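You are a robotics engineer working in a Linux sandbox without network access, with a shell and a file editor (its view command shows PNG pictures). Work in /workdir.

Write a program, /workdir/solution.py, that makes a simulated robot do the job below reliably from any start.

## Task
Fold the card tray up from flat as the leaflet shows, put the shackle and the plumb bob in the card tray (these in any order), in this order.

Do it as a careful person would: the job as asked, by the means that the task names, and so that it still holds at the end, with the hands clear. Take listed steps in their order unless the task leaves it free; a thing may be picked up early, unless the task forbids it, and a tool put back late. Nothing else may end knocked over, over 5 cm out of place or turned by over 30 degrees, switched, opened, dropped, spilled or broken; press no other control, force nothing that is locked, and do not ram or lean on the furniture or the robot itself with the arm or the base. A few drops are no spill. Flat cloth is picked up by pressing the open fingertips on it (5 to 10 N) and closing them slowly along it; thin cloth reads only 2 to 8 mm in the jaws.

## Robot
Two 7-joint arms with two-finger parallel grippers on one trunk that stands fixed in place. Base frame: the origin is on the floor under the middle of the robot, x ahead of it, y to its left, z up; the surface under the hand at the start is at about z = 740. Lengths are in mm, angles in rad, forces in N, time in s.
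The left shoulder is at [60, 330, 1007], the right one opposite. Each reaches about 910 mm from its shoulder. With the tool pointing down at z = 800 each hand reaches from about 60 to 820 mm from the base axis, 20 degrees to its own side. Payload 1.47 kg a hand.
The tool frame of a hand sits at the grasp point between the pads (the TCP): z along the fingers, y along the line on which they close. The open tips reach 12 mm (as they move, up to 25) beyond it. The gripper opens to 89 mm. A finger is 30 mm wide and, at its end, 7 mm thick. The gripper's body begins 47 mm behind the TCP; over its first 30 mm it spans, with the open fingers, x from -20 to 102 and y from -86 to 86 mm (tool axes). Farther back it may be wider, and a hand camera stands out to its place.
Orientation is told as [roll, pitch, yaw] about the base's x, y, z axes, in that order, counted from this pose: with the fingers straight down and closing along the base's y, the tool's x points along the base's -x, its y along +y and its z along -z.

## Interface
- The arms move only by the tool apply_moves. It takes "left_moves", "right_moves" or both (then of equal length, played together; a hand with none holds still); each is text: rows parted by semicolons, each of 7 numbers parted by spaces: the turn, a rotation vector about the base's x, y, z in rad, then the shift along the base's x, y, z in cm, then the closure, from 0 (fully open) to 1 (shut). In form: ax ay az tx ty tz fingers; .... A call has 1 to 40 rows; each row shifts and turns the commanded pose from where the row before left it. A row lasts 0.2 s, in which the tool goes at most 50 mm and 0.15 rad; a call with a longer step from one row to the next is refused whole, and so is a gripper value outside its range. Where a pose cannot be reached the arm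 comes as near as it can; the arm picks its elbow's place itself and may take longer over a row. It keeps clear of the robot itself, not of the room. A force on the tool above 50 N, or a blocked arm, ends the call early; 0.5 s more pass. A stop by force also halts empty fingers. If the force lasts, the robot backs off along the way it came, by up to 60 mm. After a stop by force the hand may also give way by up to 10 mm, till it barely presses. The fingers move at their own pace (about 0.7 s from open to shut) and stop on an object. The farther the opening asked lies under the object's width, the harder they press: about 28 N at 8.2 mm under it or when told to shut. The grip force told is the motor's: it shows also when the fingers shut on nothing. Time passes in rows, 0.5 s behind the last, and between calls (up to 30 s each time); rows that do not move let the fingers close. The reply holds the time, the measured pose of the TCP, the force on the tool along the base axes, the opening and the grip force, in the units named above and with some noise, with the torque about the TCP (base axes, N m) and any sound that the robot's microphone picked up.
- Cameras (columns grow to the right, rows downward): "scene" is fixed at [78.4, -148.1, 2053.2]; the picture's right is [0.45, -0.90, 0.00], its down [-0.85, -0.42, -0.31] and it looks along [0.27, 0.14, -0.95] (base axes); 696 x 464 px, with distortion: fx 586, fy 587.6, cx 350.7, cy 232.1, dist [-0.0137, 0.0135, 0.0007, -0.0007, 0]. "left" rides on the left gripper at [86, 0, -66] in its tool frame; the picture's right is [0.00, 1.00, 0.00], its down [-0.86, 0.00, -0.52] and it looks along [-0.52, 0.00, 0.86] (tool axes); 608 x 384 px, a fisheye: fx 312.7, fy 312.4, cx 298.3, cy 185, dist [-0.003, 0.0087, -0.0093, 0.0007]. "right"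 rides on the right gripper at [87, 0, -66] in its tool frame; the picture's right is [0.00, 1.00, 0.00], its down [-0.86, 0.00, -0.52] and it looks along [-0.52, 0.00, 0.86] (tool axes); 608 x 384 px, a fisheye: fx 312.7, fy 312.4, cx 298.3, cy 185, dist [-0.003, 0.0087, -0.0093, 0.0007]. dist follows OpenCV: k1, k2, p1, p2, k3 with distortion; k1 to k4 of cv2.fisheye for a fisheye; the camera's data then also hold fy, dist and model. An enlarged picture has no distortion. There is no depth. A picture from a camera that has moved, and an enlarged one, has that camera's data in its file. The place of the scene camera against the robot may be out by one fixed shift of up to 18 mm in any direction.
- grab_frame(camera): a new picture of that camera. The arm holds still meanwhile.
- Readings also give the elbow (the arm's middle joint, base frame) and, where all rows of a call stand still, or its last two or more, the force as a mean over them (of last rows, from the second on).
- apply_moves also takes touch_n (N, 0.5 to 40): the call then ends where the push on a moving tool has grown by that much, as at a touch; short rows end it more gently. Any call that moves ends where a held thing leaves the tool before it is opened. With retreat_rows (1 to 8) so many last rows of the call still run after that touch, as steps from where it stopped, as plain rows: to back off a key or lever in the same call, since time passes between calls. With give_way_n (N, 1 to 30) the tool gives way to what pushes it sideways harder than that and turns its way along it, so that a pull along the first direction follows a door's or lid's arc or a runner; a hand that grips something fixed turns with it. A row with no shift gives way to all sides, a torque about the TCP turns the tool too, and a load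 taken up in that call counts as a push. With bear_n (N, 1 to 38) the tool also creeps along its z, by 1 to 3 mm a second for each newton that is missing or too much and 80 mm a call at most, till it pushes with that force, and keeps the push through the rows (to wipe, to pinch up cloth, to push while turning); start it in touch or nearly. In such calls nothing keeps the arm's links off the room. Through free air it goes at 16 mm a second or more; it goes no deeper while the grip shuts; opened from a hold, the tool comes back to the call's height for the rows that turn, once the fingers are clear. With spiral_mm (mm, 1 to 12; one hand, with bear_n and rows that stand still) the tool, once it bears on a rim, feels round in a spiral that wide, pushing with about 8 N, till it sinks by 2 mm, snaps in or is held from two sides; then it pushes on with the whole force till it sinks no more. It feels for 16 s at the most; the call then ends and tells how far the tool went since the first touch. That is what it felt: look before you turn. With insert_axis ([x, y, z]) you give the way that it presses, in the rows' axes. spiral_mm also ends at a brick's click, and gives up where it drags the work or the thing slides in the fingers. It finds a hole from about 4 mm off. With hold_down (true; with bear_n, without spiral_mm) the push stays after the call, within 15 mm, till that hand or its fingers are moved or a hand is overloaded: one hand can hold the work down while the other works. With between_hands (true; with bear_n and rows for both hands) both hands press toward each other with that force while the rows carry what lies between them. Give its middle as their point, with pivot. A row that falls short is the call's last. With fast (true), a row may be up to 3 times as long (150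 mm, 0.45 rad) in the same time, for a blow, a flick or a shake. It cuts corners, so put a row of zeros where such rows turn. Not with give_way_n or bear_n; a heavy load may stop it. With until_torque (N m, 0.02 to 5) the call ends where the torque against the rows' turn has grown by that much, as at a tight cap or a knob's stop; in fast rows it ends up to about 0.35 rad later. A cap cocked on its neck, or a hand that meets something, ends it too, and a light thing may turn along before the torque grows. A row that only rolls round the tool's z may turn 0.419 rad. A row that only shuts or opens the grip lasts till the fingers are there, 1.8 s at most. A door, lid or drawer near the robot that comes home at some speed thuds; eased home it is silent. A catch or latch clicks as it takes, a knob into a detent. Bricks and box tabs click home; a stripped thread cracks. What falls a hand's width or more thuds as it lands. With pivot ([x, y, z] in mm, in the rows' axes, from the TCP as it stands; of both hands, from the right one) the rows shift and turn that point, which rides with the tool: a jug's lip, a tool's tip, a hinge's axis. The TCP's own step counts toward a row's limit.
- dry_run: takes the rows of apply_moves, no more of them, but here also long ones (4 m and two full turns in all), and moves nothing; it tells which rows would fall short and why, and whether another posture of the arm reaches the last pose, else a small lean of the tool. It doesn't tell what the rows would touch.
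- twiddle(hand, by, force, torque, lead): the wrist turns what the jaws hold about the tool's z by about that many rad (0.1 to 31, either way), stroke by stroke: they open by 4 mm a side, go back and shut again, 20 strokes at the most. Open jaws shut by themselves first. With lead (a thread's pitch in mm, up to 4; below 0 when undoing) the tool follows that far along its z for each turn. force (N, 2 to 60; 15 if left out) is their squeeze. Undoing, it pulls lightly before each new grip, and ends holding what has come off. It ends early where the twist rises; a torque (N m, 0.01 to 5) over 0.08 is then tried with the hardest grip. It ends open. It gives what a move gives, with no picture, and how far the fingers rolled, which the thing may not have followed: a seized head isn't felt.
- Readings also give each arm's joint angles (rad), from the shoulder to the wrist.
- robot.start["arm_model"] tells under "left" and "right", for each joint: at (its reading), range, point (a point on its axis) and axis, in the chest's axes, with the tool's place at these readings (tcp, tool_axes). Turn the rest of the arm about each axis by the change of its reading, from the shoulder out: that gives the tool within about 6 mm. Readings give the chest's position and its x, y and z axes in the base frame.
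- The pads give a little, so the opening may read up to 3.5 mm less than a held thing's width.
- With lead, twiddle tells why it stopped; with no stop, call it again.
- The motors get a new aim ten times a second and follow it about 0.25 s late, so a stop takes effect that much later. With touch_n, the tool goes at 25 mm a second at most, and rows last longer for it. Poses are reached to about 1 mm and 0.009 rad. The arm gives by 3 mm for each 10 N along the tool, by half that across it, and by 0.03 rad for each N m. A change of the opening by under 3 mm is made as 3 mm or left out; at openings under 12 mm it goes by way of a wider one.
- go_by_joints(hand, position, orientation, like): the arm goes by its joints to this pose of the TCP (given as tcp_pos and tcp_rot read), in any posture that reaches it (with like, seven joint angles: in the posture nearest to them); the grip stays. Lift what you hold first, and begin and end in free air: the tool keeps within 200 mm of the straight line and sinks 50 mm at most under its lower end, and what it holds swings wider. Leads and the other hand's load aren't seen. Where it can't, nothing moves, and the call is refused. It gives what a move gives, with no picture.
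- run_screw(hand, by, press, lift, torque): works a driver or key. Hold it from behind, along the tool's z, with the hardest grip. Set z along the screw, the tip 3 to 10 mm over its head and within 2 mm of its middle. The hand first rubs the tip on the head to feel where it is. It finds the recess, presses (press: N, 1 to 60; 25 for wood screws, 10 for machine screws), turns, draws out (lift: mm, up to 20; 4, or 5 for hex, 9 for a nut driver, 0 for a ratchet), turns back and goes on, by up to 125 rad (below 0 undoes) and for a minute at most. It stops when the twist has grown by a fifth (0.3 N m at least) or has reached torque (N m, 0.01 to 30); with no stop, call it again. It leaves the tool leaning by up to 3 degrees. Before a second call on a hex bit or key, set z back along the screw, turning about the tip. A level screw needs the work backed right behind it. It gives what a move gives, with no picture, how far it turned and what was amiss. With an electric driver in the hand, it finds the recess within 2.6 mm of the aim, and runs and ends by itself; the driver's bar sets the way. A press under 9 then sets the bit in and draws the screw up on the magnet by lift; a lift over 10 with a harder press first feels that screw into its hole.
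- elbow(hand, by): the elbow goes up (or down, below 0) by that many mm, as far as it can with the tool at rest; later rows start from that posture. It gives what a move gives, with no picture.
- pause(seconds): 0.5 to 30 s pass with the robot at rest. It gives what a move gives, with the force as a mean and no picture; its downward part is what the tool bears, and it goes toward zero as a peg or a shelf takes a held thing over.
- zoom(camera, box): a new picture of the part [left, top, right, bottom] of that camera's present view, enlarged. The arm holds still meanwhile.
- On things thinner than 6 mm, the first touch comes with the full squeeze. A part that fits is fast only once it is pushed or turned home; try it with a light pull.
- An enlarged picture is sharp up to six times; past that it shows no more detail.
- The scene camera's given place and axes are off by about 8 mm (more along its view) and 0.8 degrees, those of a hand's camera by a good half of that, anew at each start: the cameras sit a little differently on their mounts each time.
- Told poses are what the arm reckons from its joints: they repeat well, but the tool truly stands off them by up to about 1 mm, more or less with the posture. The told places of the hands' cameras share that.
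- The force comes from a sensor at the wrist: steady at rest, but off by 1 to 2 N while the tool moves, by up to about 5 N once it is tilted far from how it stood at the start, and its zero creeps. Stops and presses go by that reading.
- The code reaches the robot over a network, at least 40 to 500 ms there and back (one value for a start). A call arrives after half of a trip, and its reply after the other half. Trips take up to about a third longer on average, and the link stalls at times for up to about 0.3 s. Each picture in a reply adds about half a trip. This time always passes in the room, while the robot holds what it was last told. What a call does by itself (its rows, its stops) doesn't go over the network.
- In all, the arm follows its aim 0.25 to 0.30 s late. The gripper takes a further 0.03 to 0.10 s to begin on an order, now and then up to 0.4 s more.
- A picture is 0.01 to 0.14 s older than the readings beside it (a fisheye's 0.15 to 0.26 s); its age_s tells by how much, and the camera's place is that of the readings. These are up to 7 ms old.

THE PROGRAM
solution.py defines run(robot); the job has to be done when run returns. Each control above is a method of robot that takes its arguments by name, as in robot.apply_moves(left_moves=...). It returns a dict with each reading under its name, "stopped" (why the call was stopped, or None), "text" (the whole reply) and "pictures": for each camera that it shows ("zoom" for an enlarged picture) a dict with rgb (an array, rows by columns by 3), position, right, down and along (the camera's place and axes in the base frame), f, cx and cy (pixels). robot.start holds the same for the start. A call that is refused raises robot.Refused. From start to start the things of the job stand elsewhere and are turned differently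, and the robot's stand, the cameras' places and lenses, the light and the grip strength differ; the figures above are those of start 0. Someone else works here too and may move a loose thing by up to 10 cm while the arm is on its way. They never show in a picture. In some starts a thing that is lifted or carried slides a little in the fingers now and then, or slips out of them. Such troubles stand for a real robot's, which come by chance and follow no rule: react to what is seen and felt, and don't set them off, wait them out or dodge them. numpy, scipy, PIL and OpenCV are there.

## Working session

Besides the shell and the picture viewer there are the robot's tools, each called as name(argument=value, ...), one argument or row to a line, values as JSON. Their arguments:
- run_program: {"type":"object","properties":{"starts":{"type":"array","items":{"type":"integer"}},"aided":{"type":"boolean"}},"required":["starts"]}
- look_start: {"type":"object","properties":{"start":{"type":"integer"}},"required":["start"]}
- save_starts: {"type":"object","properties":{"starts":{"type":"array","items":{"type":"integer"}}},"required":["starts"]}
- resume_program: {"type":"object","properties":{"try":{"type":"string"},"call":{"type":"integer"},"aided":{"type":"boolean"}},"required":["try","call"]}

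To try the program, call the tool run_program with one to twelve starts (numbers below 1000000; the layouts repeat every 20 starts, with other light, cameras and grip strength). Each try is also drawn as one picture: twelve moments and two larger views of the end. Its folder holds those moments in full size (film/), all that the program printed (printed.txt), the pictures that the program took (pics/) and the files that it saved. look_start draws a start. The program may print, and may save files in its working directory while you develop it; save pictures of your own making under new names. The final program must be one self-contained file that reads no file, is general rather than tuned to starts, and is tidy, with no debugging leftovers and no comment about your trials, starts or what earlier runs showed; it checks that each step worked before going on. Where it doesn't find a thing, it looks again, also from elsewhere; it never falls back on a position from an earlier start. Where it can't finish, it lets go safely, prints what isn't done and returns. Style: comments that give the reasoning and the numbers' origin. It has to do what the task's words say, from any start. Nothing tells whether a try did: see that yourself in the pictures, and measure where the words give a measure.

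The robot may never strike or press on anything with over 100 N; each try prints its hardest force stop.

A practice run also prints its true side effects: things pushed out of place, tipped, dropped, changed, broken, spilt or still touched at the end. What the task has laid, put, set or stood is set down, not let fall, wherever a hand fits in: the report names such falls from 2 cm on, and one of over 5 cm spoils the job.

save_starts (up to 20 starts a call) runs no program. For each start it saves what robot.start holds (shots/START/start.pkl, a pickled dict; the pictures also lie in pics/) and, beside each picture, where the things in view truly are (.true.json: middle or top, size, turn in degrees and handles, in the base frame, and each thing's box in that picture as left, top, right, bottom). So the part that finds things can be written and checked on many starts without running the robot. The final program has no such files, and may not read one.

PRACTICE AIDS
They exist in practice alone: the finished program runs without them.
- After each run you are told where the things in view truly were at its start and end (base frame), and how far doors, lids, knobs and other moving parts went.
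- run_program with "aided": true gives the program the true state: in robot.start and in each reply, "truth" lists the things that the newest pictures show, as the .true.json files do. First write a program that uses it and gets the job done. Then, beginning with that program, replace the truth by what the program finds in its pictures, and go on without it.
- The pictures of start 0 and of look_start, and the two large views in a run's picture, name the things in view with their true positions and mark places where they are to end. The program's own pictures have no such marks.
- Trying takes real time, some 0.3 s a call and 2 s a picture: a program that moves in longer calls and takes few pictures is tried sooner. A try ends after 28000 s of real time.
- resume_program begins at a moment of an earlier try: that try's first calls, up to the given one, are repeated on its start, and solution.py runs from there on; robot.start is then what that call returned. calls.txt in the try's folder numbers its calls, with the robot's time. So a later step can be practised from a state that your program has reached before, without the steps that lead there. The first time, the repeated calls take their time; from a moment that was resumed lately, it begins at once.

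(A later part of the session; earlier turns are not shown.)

View /workdir/v/o.png

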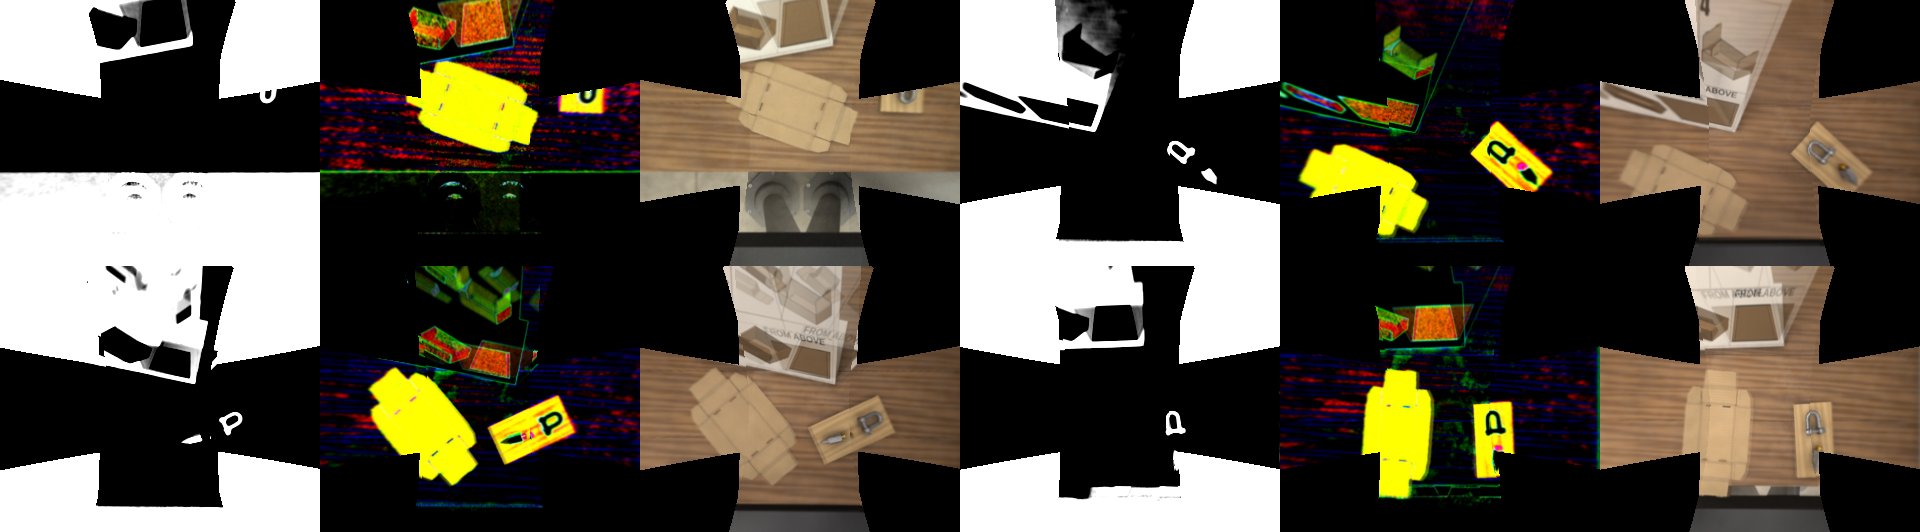

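```bash
cd /workdir; ls src dev; wc -l src/*.py dev/*.py; cat src/a_core.py
```

```text
dev:
aid.py
cam.py
e1.py
e2.py
e3.py
e4.py
e5.py
e6.py
e7.py
e8.py
e9.py
edges.py
jl.py
kin.py
lg.py
lib0.py
lib1.py
lib2.py
q.py
r.py
sheet.py
sim.py
t1.py
t2.py
t3.py
t4.py
t5.py
t6.py
t7.py
t8.py
t9.py
truth.py
v0.py
v1.py
v2.py
x.py

src:
a_core.py
b_see.py
c_plan.py
d_fold.py
e_load.py
   268 src/a_core.py
   343 src/b_see.py
   108 src/c_plan.py
   288 src/d_fold.py
    65 src/e_load.py
    51 dev/aid.py
    19 dev/cam.py
    20 dev/e1.py
    31 dev/e2.py
    27 dev/e3.py
    47 dev/e4.py
    56 dev/e5.py
    77 dev/e6.py
    34 dev/e7.py
    14 dev/e8.py
    24 dev/e9.py
     1 dev/edges.py
     8 dev/jl.py
    18 dev/kin.py
     8 dev/lg.py
    79 dev/lib0.py
    27 dev/lib1.py
    15 dev/lib2.py
    17 dev/q.py
    48 dev/r.py
     7 dev/sheet.py
    61 dev/sim.py
     9 dev/t1.py
    19 dev/t2.py
    12 dev/t3.py
     5 dev/t4.py
    21 dev/t5.py
     6 dev/t6.py
    11 dev/t7.py
    22 dev/t8.py
    10 dev/t9.py
     8 dev/truth.py
    16 dev/v0.py
     7 dev/v1.py
     9 dev/v2.py
    14 dev/x.py
  1930 total
"""Fold the card tray up from flat, then put the shackle and the plumb bob into it.

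Lengths are in mm, angles in degrees. A hand's pose is the vector
[x, y, z, yaw, lean_x, lean_y, gap]: the TCP, the turn about the fingers' axis, how far the
gripper's body leans toward +x and +y, and the opening.
"""
import functools
import itertools
import re

import cv2
import numpy as np
from scipy.spatial.transform import Rotation

HANDS = ('left', 'right')
OPEN = 88.8                       # the widest opening
TIP = 7.0                         # thickness of a fingertip
PIN_FORCE = 25.                   # its friction holds the 10 N that the card is creased with
FINGERS_DOWN = np.diag([-1., 1., -1.])
LEFT_SHOULDER, RIGHT_SHOULDER = np.array([60., 330.]), np.array([60., -330.])
REACH = 725.                      # from a shoulder to a wrist over the table, seen from above
ELBOW_Y = 315.                    # a wall may stand right beside a shoulder, so the elbows stay inside

# The hands' usual yaws; each wrist can turn about 150 degrees to either side of them.
LEFT_YAW = 270.                   # left hand, closing across the tray, camera out to the left
WALL_YAW = -90.                   # right hand, closing across the tray
END_YAW = -180.                   # right hand, closing along the tray, camera on the far side

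# The blank, measured in top views of it. Tray frame: x across (away from the robot), y along
# (to the left), z up from the table. The hinges lie in the middle of the card's thickness.
CARD = 3.1
WALL_HINGE, WALL = 56.5, 48.0     # long walls
EAR_HINGE = 85.0
END_HINGE, OUTER, RIDGE, INNER = 89.0, 47.2, 7.0, 47.3    # the three panels of an end flap
BLANK_END = END_HINGE + OUTER + RIDGE + INNER
BOARD_HALF, BOARD_THICK = np.array([60., 110.]), 9.0


class Failed(Exception):
    """A step did not come out as planned."""


def cos(angle):
    return np.cos(np.radians(angle))


def sin(angle):
    return np.sin(np.radians(angle))


def wrap(angle, period=360.):
    return (angle + period / 2) % period - period / 2


def spin(points, angle):
    """Points (..., 2) turned about the origin; the angle broadcasts over the leading axes."""
    points = np.asarray(points, float)
    x, y = points[..., 0], points[..., 1]
    return np.stack([x * cos(angle) - y * sin(angle), x * sin(angle) + y * cos(angle)], -1)


def tool_axes(yaw, lean_x=0., lean_y=0.):
    lean = Rotation.from_rotvec(np.radians([-lean_y, lean_x, 0.]))
    return (lean * Rotation.from_rotvec([0., 0., np.radians(yaw)])).as_matrix() @ FINGERS_DOWN


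def finger_reach(gap):
    """How far the tips stand beyond the TCP: they swing on links of 55 mm."""
    return np.sqrt(55. ** 2 - (gap / 2 - 9.) ** 2) - 29.5


def changed(pose, up=0., gap=None):
    """The same pose, higher or with another opening."""
    return np.r_[pose[:2], pose[2] + up, pose[3:6], pose[6] if gap is None else gap]


class Frame:
    """A frame that lies on the table."""

    def __init__(self, x, y, yaw, z):
        self.xy, self.yaw, self.z = np.array([x, y], float), float(yaw), float(z)

    def to_base(self, points):
        points = np.asarray(points, float)
        return np.concatenate([self.xy + spin(points, self.yaw), self.z + points[..., 2:]], -1)

    def pose(self, point, yaw, lean=(0, 0), gap=0., side=None, back=0.):
        """The pose that has the middle between the fingertips at the point. With side, the point
        is the pad's lower edge of the finger that lies that way, or `back` mm behind that pad."""
        lean = spin(lean, self.yaw)
        axes = tool_axes(yaw + self.yaw, *lean)
        offset = 0.
        if side is not None:
            offset = np.sign(axes[:2, 1] @ spin(side, self.yaw)) * (gap / 2 + back)
        tcp = self.to_base(point) - axes @ [0., offset, finger_reach(gap)]
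        return np.r_[tcp, yaw + self.yaw, lean, gap]


class Linkage:
    """An arm's joints, as robot.start describes them."""

    def __init__(self, start, hand):
        model, chest = start['arm_model'][hand], np.array(start['chest axes'])
        self.readings = np.array(model['at'])
        self.points = np.array(model['point'] + [model['tcp']]) @ chest + start['chest position']
        self.directions = np.array(model['axis'] + model['tool_axes']) @ chest

    def place(self, joints):
        """The points on the seven axes and the TCP; the directions of these axes and the tool's."""
        points, directions = self.points.copy(), self.directions.copy()
        for i, change in enumerate(joints - self.readings):
            turn = Rotation.from_rotvec(directions[i] * change)
            points[i:] = points[i] + turn.apply(points[i:] - points[i])
            directions[i:] = turn.apply(directions[i:])
        return points, directions

    def posture(self, pose, joints):
        """Joint angles near the given ones that reach the pose with the elbow inside the shoulders."""
        for _ in range(60):
            points, directions = self.place(joints)
            axes, elbow = directions[:7], points[3]
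            turn = Rotation.from_matrix(tool_axes(*pose[3:6]) @ directions[7:]).as_rotvec()
            inward = np.clip(elbow[1], -ELBOW_Y, ELBOW_Y) - elbow[1]
            error = np.r_[(pose[:3] - points[7]) / 300, turn, inward / 300]
            rates = np.c_[np.cross(axes, points[7] - points[:7]) / 300, axes,
                          np.cross(axes, elbow - points[:7])[:, 1] * (np.arange(7) < 3) * (inward != 0) / 300]
            change = np.linalg.solve(rates @ rates.T + 1e-3 * np.eye(7), rates @ error)
            joints = joints + change * min(1, 0.2 / max(np.abs(change).max(), 1e-9))
        return joints


class Arms:
    """Moves the hands through poses and keeps track of where they are told to be."""

    def __init__(self, robot):
        self.robot = robot
        self.reading = robot.start
        self.aim = {hand: np.r_[np.zeros(6), OPEN] for hand in HANDS}
        self.clicks = 0
        self.carrying = False
        self.leaning = None       # the hand that pins the card
        self.pin_force = 0.
        self.take_measured(HANDS)

    def gap(self, hand):
        return self.reading[hand + '_finger_gap']

    def force(self, hand):
        return np.array(self.reading.get(hand + '_mean force', self.reading[hand + '_force']))

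    def take_measured(self, hands):
        for hand in hands:
            axes = Rotation.from_euler('xyz', self.reading[hand + '_tcp_rot']).as_matrix()
            up = axes[:, 2]
            lean = up[:2] * np.degrees(np.arctan2(np.hypot(*up[:2]), up[2])) / max(np.hypot(*up[:2]), 1e-9)
            twist = (tool_axes(0., *lean) @ FINGERS_DOWN).T @ axes
            yaw, before = np.degrees(np.arctan2(twist[1, 0], twist[0, 0])), self.aim[hand]
            self.aim[hand] = np.r_[self.reading[hand + '_tcp_pos'], before[3] + wrap(yaw - before[3]), lean, before[6]]

    def swing(self, hand, pose):
        """Goes by the joints to a pose in free air. Rows let the elbow drift outward whenever the
        hand turns far, and an arm may begin with its wrist wound to the other end; this sets the
        elbow up and inward and the wrist where its range fits the job."""
        shoulder, sign = (LEFT_SHOULDER, -1) if hand == 'left' else (RIGHT_SHOULDER, 1)
        bearing = np.arctan2(*(pose[:2] - shoulder)[::-1])
        plain = np.array([sign * bearing, 0., 0., 2., 0., 1.2, sign * (bearing - np.radians(pose[3])) - np.pi])
        like = Linkage(self.robot.start, hand).posture(pose, plain)
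        orientation = Rotation.from_matrix(tool_axes(*pose[3:6]) @ FINGERS_DOWN).as_euler('xyz')
        self.reading = self.robot.go_by_joints(hand=hand, position=pose[:3].tolist(),
                                               orientation=orientation.tolist(), like=like.tolist())
        self.aim[hand] = changed(pose, gap=self.aim[hand][6])
        self.take_measured([hand])
        if self.reading['stopped']:
            raise Failed(self.reading['stopped'])

    def _rows(self, paths, step, rest):
        """Cuts the paths into rows. Gives each hand's poses and the leg that each row is part of."""
        now = {hand: self.aim[hand] for hand in paths}
        poses, legs = {hand: [] for hand in paths}, []
        for leg in range(max(len(path) for path in paths.values())):
            goal = {hand: path[min(leg, len(path) - 1)] for hand, path in paths.items()}
            # A row may turn 0.15 rad; 7.5 degrees stay below that.
            count = max(max(np.linalg.norm(goal[h][:3] - now[h][:3]) / step,
                            np.linalg.norm(goal[h][3:6] - now[h][3:6]) / 7.5) for h in paths)
            count = max(1, int(np.ceil(count)))
            for hand in paths:
                poses[hand] += [changed(now[hand] + (goal[hand] - now[hand]) * (i + 1) / count, gap=goal[hand][6])
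                                for i in range(count)]
            legs += [leg] * count
            now = goal
        return {hand: poses[hand] + [now[hand]] * rest for hand in paths}, legs + legs[-1:] * rest

    def _text(self, hand, poses):
        rows = []
        for a, b in zip([self.aim[hand]] + poses, poses):
            turn = Rotation.from_matrix(tool_axes(*b[3:6]) @ tool_axes(*a[3:6]).T).as_rotvec()
            row = np.r_[turn, (b[:3] - a[:3]) / 10, np.clip(1 - b[6] / OPEN, 0, 1)]
            rows.append(' '.join('%.5f' % value for value in row))
        return ';'.join(rows)

    def move(self, left=None, right=None, step=40., rest=0, **options):
        """Takes the hands through their poses together, by `step` mm a row at most, and then
        keeps still for `rest` rows. Gives True where touch_n ended the move."""
        paths = {hand: np.atleast_2d(path) for hand, path in zip(HANDS, (left, right)) if path is not None}
        if self.leaning in paths:
            self.leaning = None
        poses, legs = self._rows(paths, step, rest)
        for first in range(0, len(legs), 40):
            part = {hand: poses[hand][first:first + 40] for hand in paths}
            reply = self.robot.apply_moves(**{h + '_moves': self._text(h, part[h]) for h in paths}, **options)
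            self.reading = reply
            self.clicks += sum(line.count('click') for line in reply['text'].split('\n') if 'heard' in line)
            for hand in paths:
                self.aim[hand] = part[hand][-1]
            stopped, short = reply['stopped'], re.search(r'.*out of reach.*', reply['text'])
            if stopped or short or 'bear_n' in options:
                self.take_measured(HANDS if stopped else paths)
            if short:
                raise Failed(short.group(0))
            if not stopped:
                continue
            touched = 'as much as was asked' in stopped
            # Card that slides off an open finger counts as a lost load, which is no harm.
            if not touched and ('held thing' not in stopped or self.carrying):
                raise Failed(stopped)
            if self.leaning:      # a stop sets both hands' aims to where they are
                self.lean_on(self.leaning, self.pin_force)
            if touched:
                return True
            leg = legs[min(first + int(re.search(r'row (\d+)', stopped).group(1)), len(legs)) - 1]
            return self.move(**{hand: path[min(leg, len(path) - 1):] for hand, path in paths.items()},
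                             step=step, rest=rest, **options)
        return False

    def travel(self, left=None, right=None):
        """A move that ends in free air, where the measured pose is the one to go on from."""
        self.move(left, right, rest=2)
        self.take_measured([hand for hand, path in zip(HANDS, (left, right)) if path is not None])

    def press(self, hands, force, rest=2):
        """The hands sink straight down till each bears with that force."""
        self.move(**{hand: self.aim[hand] for hand in hands}, rest=rest, bear_n=force, insert_axis=[0, 0, -1])

    def lean_on(self, hand, force):
        """A hand that touches the card bears down on it and stays so. Its aim is left under the
        surface and the arm's own give (0.3 mm for each N) makes the force, which is steadier than
        a controlled push. The arm also bends sideways; that push is taken off the card."""
        self.leaning = None
        for _ in range(5):
            lack = np.array([0, 0, force]) - self.force(hand)
            if np.abs(lack).max() < 3.5:
                break
            self.move(**{hand: self.aim[hand] - np.r_[lack * (0.4, 0.4, 0.33), 0, 0, 0, 0]}, step=3, rest=3)
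        self.leaning, self.pin_force = hand, force

    def rise(self, hands, z):
        """Straight up, gently at first, till the TCPs are at least at height z."""
        if self.leaning in hands:     # first the arm unbends, or the finger would drag the card
            hand = self.leaning
            self.move(**{hand: np.r_[self.reading[hand + '_tcp_pos'], self.aim[hand][3:]]}, step=4)
        self.travel(**{hand: [changed(self.aim[hand], up) for up in (8, 16, max(16, z - self.aim[hand][2]))]
                       for hand in hands})

    def feel_table(self, hand, pose, depth=12.):
        """Lowers a hand from its pose till it touches; gives how far it sank."""
        if not self.move(**{hand: changed(pose, -depth)}, step=3, touch_n=3):
            raise Failed('the finger did not meet the table')
        return pose[2] - self.aim[hand][2]
```

```bash
cd /workdir; cat src/b_see.py
```

```text
# ---------------------------------------------------------------------------------------------
# Seeing
#
# Pictures of the right hand's camera are redrawn as plans of the table. A model of the thing
# looked for is drawn into the same plan, and moved and folded till the two agree.

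FAR, NEAR = 1, -1
RIGHT, LEFT = -1, 1
# The tray's shape is a vector: x, y, yaw, and then the angles of its creases at these indices.
WALLS = {FAR: 3, NEAR: 4}
EARS = {(FAR, RIGHT): 5, (NEAR, RIGHT): 6, (FAR, LEFT): 7, (NEAR, LEFT): 8}
FLAPS = {RIGHT: [9, 10, 11], LEFT: [12, 13, 14]}      # outer wall, ridge, inner wall
TURNED_ROUND = [0, 1, 2, 4, 3, 8, 7, 6, 5, 12, 13, 14, 9, 10, 11]
# Shapes that an end flap goes through on its way from flat to latched.
FLAP_STAGES = np.array([(0, 0, 0), (0, 8, 25), (47, 14, 27), (51, 38, 27), (70, 62, 60), (89, 91, 88)], float)


def tray_faces(shape):
    """The card's faces as (corners, outward normal, colour) in the tray's frame. The colour's
    channels are those of Eyes.card_in: card at all, card that faces up, dark cut edge or slot."""
    faces = []

    def panel(origin, along, across, outline, cuts):
        normal = np.cross(along, across)
        outline = np.array(outline, float)
        middle = origin + outline @ [along, across]
        for way in (normal, -normal):
            faces.append((middle + way * CARD / 2, way, (1, np.clip(way[2] * 2 - 0.3, 0, 1), 0)))
        for i in cuts:
            run = outline[i] - outline[i - 1]
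            way = (run[1] * along - run[0] * across) / np.linalg.norm(run)
            corners = middle[[i - 1, i, i, i - 1]] + np.outer([1, 1, -1, -1], normal * CARD / 2)
            faces.append((corners, way, (1, np.clip(way[2] * 2 - 1, 0, 0.5), 1)))

    def strip(length, half, half_at_end):    # it laps over its hinges, which closes the bends
        return [(-1.5, -half), (length, -half_at_end), (length, half_at_end), (-1.5, half)]

    x, y, z = np.eye(3)
    panel(z * CARD / 2 - y * END_HINGE, y, x, strip(2 * END_HINGE, WALL_HINGE, WALL_HINGE), [])
    for side, end in EARS:
        slot = [(side * across, end * along, CARD + 0.1) for across, along in ((18, 80), (42, 80), (42, 84), (18, 84))]
        faces.append((np.array(slot), z, (0, 0, 1)))
    for side, index in WALLS.items():
        hinge = x * side * WALL_HINGE + z * CARD / 2
        up, inward = x * side * cos(shape[index]) + z * sin(shape[index]), z * cos(shape[index]) - x * side * sin(shape[index])
        panel(hinge, up, y, strip(WALL, EAR_HINGE, EAR_HINGE), [2])
        for end in (RIGHT, LEFT):
            angle = shape[EARS[side, end]]
            panel(hinge + y * end * EAR_HINGE, y * end * cos(angle) + inward * sin(angle), up,
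                  [(-1.5, 4), (53, 4), (53, 30.5), (28, 44.5), (-1.5, 46)], [1, 2, 3, 4])
    for end, indices in FLAPS.items():
        hinge = y * end * END_HINGE + z * CARD / 2
        panels = ((OUTER, 1.5, 58, 58, [1, 3]), (RIDGE, 1.5, 54, 54, []), (INNER, 0, 54, 51, [1, 2, 3]))
        for angle, (length, lap, half, half_at_end, cuts) in zip(np.cumsum(shape[indices]), panels):
            along = y * end * cos(angle) + z * sin(angle)
            panel(hinge, along, x, strip(length + lap, half, half_at_end), cuts)
            hinge = hinge + along * length
    return faces


def board_faces(_):
    corners = [(x * BOARD_HALF[0], y * BOARD_HALF[1], BOARD_THICK) for x, y in ((1, 1), (1, -1), (-1, -1), (-1, 1))]
    return [(np.array(corners), None, (1, 1, 0))]


def rod(start, end, radius, end_radius=None, colour=(1, 0, 0), sides=12):
    """A level round bar or cone. The colour's channels are steel and brass."""
    start, end = np.array(start, float), np.array(end, float)
    across = np.cross(end - start, (0, 0, 1))
    angles = np.arange(sides) * 360 / sides
    ring = np.outer(cos(angles), across / np.linalg.norm(across)) + np.outer(sin(angles), (0, 0, 1))
    return np.vstack([start + ring * radius, end + ring * (radius if end_radius is None else end_radius)]), None, colour


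def shackle_faces(_):
    """Measured in close views. x runs from the pin to the bow; the pin's head points to -y."""
    bow = [(-28.5, -17)] + [(10.5 + 17 * cos(a), 17 * sin(a)) for a in range(-90, 91, 30)] + [(-28.5, 17)]
    bow = [(x, y, 8.3 - x / 10) for x, y in bow]
    pin = [rod((-28.5, a, 11), (-28.5, b, 11), radius)
           for a, b, radius in ((-22, 24, 5.5), (-22.5, -11.5, 11), (11.5, 22.5, 11), (-35, -24, 7))]
    return [rod(a, b, 5.5) for a, b in zip(bow, bow[1:])] + pin


def bob_faces(_):
    """Measured in close views. x runs from the point to the knob; the body is a hexagon."""
    return [rod((-49.5, 0, 12), (-19.5, 0, 12), 0.5, 12), rod((-19.5, 0, 12), (19.5, 0, 12), 13, sides=6),
            rod((20, 0, 12), (26, 0, 12), 4.5, colour=(0, 1, 0)), rod((26, 0, 12), (32, 0, 12), 8, colour=(0, 1, 0))]


class Model:
    """A thing to look for: its faces for a given shape, and the height of what it lies on."""

    def __init__(self, faces, z):
        self.faces, self.z = functools.lru_cache(32)(lambda angles: faces(np.r_[0, 0, 0, angles])), z

    def placed(self, shape):
        """All corners and normals in the base frame, with each face's span of corners and colour."""
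        corners, normals, colours = zip(*self.faces(tuple(shape[3:])))
        ends = np.cumsum([len(face) for face in corners])
        normals = np.array([np.zeros(3) if normal is None else normal for normal in normals])
        return (Frame(*shape[:3], self.z).to_base(np.vstack(corners)), Frame(0, 0, shape[2], 0).to_base(normals),
                np.c_[np.r_[0, ends[:-1]], ends], np.array(colours, float))


def camera_of(picture, mount):
    """The camera's place and axes, corrected by how it sits on its mount (mm and degrees)."""
    axes = np.array([picture['right'], picture['down'], picture['along']])
    return picture['position'] + mount[:3] @ axes, Rotation.from_rotvec(np.radians(mount[3:])).as_matrix() @ axes


class Plan:
    """Channels of a fisheye picture on a level grid; rows run along x and columns along y."""

    def __init__(self, picture, channels, mount, centre, half, z, step):
        self.picture, self.z, self.step = picture, z, step
        self.corner = np.asarray(centre, float) - half
        self.position, self.axes = camera_of(picture, mount)
        self.grid = self.corner + step * np.moveaxis(np.indices(np.int32(2 * np.ones(2) * half / step)), 0, -1)
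        ray = (np.dstack([self.grid, np.full(self.grid.shape[:2], z)]) - self.position) @ self.axes.T
        out = np.hypot(ray[..., 0], ray[..., 1]) + 1e-9
        angle = np.arctan2(out, ray[..., 2])
        bent = angle * np.polyval([*picture['dist'][3::-1], 1], angle ** 2) / out
        column = np.float32(picture['cx'] + picture['f'] * bent * ray[..., 0])
        row = np.float32(picture['cy'] + picture['fy'] * bent * ray[..., 1])
        self.seen = cv2.remap(cv2.GaussianBlur(channels, (0, 0), step / 3), column, row, cv2.INTER_LINEAR)
        # The open fingers hide the picture's lower corners from row 235 on.
        free = (row < 222) | ((np.abs(column - picture['cx']) < 80) & (row < 350))
        self.valid = np.float32(free & (row > 2) & (column > 2) & (column < channels.shape[1] - 3) & (angle < 1.05))

    def hide(self, frame, half):
        self.valid *= (np.abs(spin(self.grid - frame.xy, -frame.yaw)) > half).any(-1)

    def draw(self, placed, mount=None):
        """What the plan would show of a model; with a mount, if the camera sat that way."""
        corners, normals, spans, colours = placed
        position, axes = (self.position, self.axes) if mount is None else camera_of(self.picture, mount)
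        rays = (corners - position) @ axes.T @ self.axes
        spots = self.position[:2] + rays[:, :2] * (self.z - self.position[2]) / rays[:, 2:]
        pixels = np.int32(np.round((spots - self.corner)[:, ::-1] / self.step * 16))
        middles = np.add.reduceat(corners, spans[:, 0]) / np.diff(spans)
        facing = ((position - middles) * normals).sum(1) >= 0
        canvas = np.zeros(self.seen.shape, np.uint8)
        for i in np.argsort(middles[:, 2] - 1e-3 * np.linalg.norm(position - middles, axis=1)):
            if facing[i]:
                hull = cv2.convexHull(pixels[spans[i, 0]:spans[i, 1]])
                cv2.fillConvexPoly(canvas, hull, (colours[i] * 255).tolist(), cv2.LINE_AA, 4)
        return np.float32(canvas) / 255

    def misfit(self, placed, blur, mount=None):
        difference = (self.draw(placed, mount) - self.seen) * self.valid[..., None]
        every = max(1, int(blur / self.step))
        return cv2.GaussianBlur(difference, (0, 0), blur / self.step)[::every, ::every].ravel() * every * self.step

    def search(self, model, shape, yaws):
        """Slides the model over the plan at each yaw. Gives the best shape."""
        middle = self.grid[len(self.grid) // 2, self.grid.shape[1] // 2]
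        evidence = (self.seen[..., :2] - 0.5) * self.valid[..., None]
        best = (-np.inf, shape)
        for yaw in yaws:
            drawn = self.draw(model.placed(np.r_[middle, yaw, shape[3:]]))[..., :2]
            rim = cv2.dilate(drawn.max(-1), np.ones((9, 9))) - drawn.max(-1)    # wide areas of the colour don't match
            score = sum(cv2.filter2D(evidence[..., i], -1, drawn[..., i] - rim, borderType=cv2.BORDER_CONSTANT)
                        for i in range(2))
            at = np.unravel_index(score.argmax(), score.shape)
            if score[at] > best[0]:
                best = (score[at], np.r_[self.grid[at], yaw, shape[3:]])
        return best[1]

    def match(self, model, shape):
        """The part of the model that shows as it should, less the part of its rim that does too."""
        drawn = self.draw(model.placed(shape))[..., 0]
        rim = cv2.dilate(drawn, np.ones((11, 11))) - cv2.dilate(drawn, np.ones((3, 3)))
        shown = self.seen[..., 0] * self.valid
        return (shown * drawn).sum() / max(drawn.sum(), 1) - (shown * rim).sum() / max(rim.sum(), 1)


def least_squares(misfit, start, steps, blurs, spread=np.inf):
    """Gauss-Newton over the entries whose step is not 0, from blurred plans to sharp ones.
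    `spread` is how far each entry is expected to be from its start."""
    free = np.flatnonzero(steps)
    scale, values = np.asarray(steps, float)[free], np.array(start, float)
    prior = 20 * (scale / np.broadcast_to(spread, values.shape)[free]) ** 2    # a misfit of 20 mm² is one sigma
    for blur in blurs:
        here = misfit(values, blur)
        rates = np.array([misfit(values + step, blur) - misfit(values - step, blur)
                          for step in np.diag(steps)[free]]) / 2
        curvature = np.float64(rates @ rates.T) + np.diag(prior)
        change = np.linalg.solve(curvature + 1e-3 * np.diag(np.diag(curvature)) + 0.05 * np.eye(len(free)),
                                 rates @ here + prior * (values - start)[free] / scale)
        values[free] -= np.clip(change, -8, 8) * scale
    return values


def fit(plans, model, shape, creases=(), blurs=(5, 5, 3, 3, 1.5, 1.5), turn=0.4):
    """Refines a thing's place and the angles of the given creases."""
    def misfit(values, blur):
        placed = model.placed(values)
        return np.concatenate([plan.misfit(placed, blur) for plan in plans])

    steps, spread = np.zeros(len(shape)), np.full(len(shape), 10.)
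    steps[:3], spread[:3], steps[list(creases)] = (1, 1, turn), np.inf, 2
    return least_squares(misfit, shape, steps, blurs, spread)


def ramp(values, low, high):
    return np.clip((values - low) / (high - low), 0, 1)


class Eyes:
    """Finds the things of the job in pictures."""

    def __init__(self, z):
        self.z = z
        self.tray_model = Model(tray_faces, z)
        self.mount = np.zeros(6)
        self.card = None          # the card's colour measures under this light
        self.board = None

    @staticmethod
    def colours(picture):
        """Three log ratios that don't depend on brightness. Yellowness: the weight 0.85 cancels sheen
        and shade, and card lies 0.065 above the table's wood. Green: card that faces up lies 0.08
        above the wood. Blue: grey lies 0.45 above card, and brass 0.8 below it."""
        red, green, blue = np.moveaxis(np.log(cv2.GaussianBlur(np.float32(picture['rgb']), (0, 0), 0.7) + 4), -1, 0)
        return np.dstack([green - red - 0.85 * (blue - green), green - red, blue - red])

    def card_in(self, picture):
        yellow, green, blue = np.moveaxis(self.colours(picture) - self.card, -1, 0)
        light = np.log(np.float32(picture['rgb']).mean(-1) + 4)
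        dark = cv2.morphologyEx(light, cv2.MORPH_BLACKHAT, cv2.getStructuringElement(cv2.MORPH_ELLIPSE, (9, 9)))
        channels = np.dstack([ramp(yellow, -0.055, -0.015), ramp(green, -0.065, -0.02), ramp(dark, 0.05, 0.4)])
        return np.float32(channels * ramp(blue, 0.25, 0.15)[..., None])

    def metal_in(self, picture):
        blue = self.colours(picture)[..., 2] - self.card[2]
        return np.float32(np.dstack([ramp(blue, 0.08, 0.28), ramp(blue, -0.4, -0.6), 0 * blue]))

    def mosaic(self, pictures, channels_in):
        """One coarse plan of the whole table from several pictures."""
        plans = [Plan(picture, channels_in(picture), self.mount, (500, 20), (400, 480), self.z, 3) for picture in pictures]
        weights = [plan.valid / (np.linalg.norm(plan.grid - plan.position[:2], axis=-1) + 200) ** 4 for plan in plans]
        whole = plans[0]
        whole.seen = np.float32(sum(plan.seen * weight[..., None] for plan, weight in zip(plans, weights))
                                / (sum(weights)[..., None] + 1e-30))
        whole.valid = np.float32(sum(weights) > 0)
        return whole

    def survey(self, pictures):
        """Finds the flat blank, the board, the table's near edge and the leaflet."""
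        colours = self.mosaic(pictures, self.colours)
        middle = (np.abs(colours.grid - (480, 0)) < (130, 330)).all(-1) & (colours.valid > 0)
        self.card = np.percentile(colours.seen[middle], 25, axis=0) + (0.075, 0.085, 0.09)    # most of that is wood
        card = self.mosaic(pictures, self.card_in)
        blank = fit([card], self.tray_model, card.search(self.tray_model, np.zeros(15), range(-90, 90, 5)), blurs=(6, 4, 4))
        if card.match(self.tray_model, blank) < 0.45:
            raise Failed('the flat blank is not in sight')
        inside = card.draw(self.tray_model.placed(blank))[..., 0]
        self.card = np.median(colours.seen[inside * card.valid > 0.9], axis=0)

        grey = ramp(colours.seen[..., 2] - self.card[2], 0.12, 0.25) * colours.valid
        card = self.mosaic(pictures, self.card_in)
        card.valid *= 1 - cv2.dilate(inside, np.ones((3, 3)))
        model = Model(board_faces, self.z)
        board = fit([card], model, card.search(model, np.zeros(3), range(-90, 90, 6)), blurs=(6, 4, 4), turn=1)
        if card.match(model, board) < 0.3:
            raise Failed('the board is not in sight')
        self.board = Frame(*board, self.z)

        # The table's edge runs along y: going away from the robot, grey or unseen turns to brown.
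        brown = (colours.valid - grey)[:, np.abs(colours.grid[0, :, 1] - 100) < 250]
        rise = np.cumsum(0.5 * colours.valid[:, np.abs(colours.grid[0, :, 1] - 100) < 250].sum(1) - brown.sum(1))
        edge = colours.grid[rise[:120].argmax(), 0, 0]
        return blank, Table(edge, self.leaflet_in(colours, grey, blank), self.board)

    def leaflet_in(self, plan, grey, blank):
        """The leaflet's foot is the line across the table with most brown before it and white behind."""
        best = (-np.inf, None)
        for yaw in range(-36, 37):
            spots = Frame(0, 100, yaw, 0).to_base(np.moveaxis(np.mgrid[400:900:2, -500:500:6, :1], 0, -1)[:, :, 0])
            row, column = np.moveaxis(np.float32((spots[..., :2] - plan.corner) / plan.step), -1, 0)
            white = cv2.remap(np.float32(grey), column, row, cv2.INTER_LINEAR)
            brown = cv2.remap(np.float32(plan.valid - grey), column, row, cv2.INTER_LINEAR)
            score = (np.minimum(brown[:-8], brown[3:-5]) * np.minimum(white[5:-3], white[8:])).sum(1) + 1e-3
            if score.max() > best[0]:
                best = (score.max(), Frame(*spots[score.argmax() + 4, len(spots[0]) // 2, :2], yaw, self.z))
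        return best[1] if best[0] > 15 else Frame(900, 0, 0, self.z)

    def tray_plans(self, pictures, shape, half=(190, 250), step=1.5):
        plans = [Plan(picture, self.card_in(picture), self.mount, shape[:2], half, self.z, step) for picture in pictures]
        for plan in plans:        # the board is as yellow as card
            plan.hide(self.board, BOARD_HALF + 12)
        return plans

    def calibrate(self, pictures, blank):
        """Views of the blank from all sides agree only with the camera's true place on its mount,
        which is off by some 4 mm and 0.5 degrees."""
        def misfit(values, blur):
            placed = self.tray_model.placed(np.r_[values[:3], blank[3:]])
            return np.concatenate([plan.misfit(placed, blur, values[3:]) for plan in plans])

        plans = self.tray_plans(pictures, blank, 240)
        values = least_squares(misfit, np.r_[blank[:3], self.mount], [1, 1, 0.4, 1, 1, 1.5, 0.2, 0.2, 0.4],
                               (6, 6, 3, 3, 1.5, 1.5, 1.5), [np.inf] * 3 + [4] * 3 + [0.5] * 3)
        self.mount = values[3:]
        return np.r_[values[:3], blank[3:]]

    def find_tray(self, picture, shape):
        """A coarse search, for a tray that may have been moved."""
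        plan, = self.tray_plans([picture], shape, (300, 350), 3)
        return plan.search(self.tray_model, shape, shape[2] + np.arange(-90, 90, 5))

    def measure_tray(self, pictures, shape, walls=(), ears=(), flap=False):
        """Measures the tray's place, and the angles of the named walls and right ears and of the
        right flap. Gives the shape and how well it matches."""
        def choose(indices, choices):
            def cost(angles):
                shape[indices] = angles
                placed = self.tray_model.placed(shape)
                return sum(np.square(plan.misfit(placed, 1.5)).sum() for plan in plans)
            shape[indices] = min(choices, key=cost)

        plans = self.tray_plans(pictures, shape)
        shape = fit(plans, self.tray_model, shape, blurs=(8, 8, 5, 3))
        creases = [WALLS[side] for side in walls] + [EARS[side, RIGHT] for side in ears] + FLAPS[RIGHT] * flap
        for side in walls:
            choose(WALLS[side], range(0, 131, 5))
        for side in ears:
            choose(EARS[side, RIGHT], range(-60, 121, 6))
        if flap:
            choose(FLAPS[RIGHT], np.vstack([np.linspace(a, b, 8) for a, b in zip(FLAP_STAGES, FLAP_STAGES[1:])]))
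        shape = fit(plans, self.tray_model, shape, creases, (3, 3, 1.5, 1.5, 1.5))
        return shape, min(plan.match(self.tray_model, shape) for plan in plans)

    def find_thing(self, picture, kind, near, radius, z):
        """Looks for a thing that lies at height z. Gives its frame and how well it matches."""
        model, channels = Model(kind.faces, z), self.metal_in(picture)
        coarse = Plan(picture, channels, self.mount, near, radius + 50, z + 12, 1.5)
        shape = coarse.search(model, np.zeros(3), range(0, 360, 8))
        fine = Plan(picture, channels, self.mount, shape[:2], 70, z + 12, 0.6)
        shape = fit([fine], model, shape, blurs=(3, 3, 2, 1, 1), turn=1.5)
        return Frame(*shape, z), fine.match(model, shape)
```

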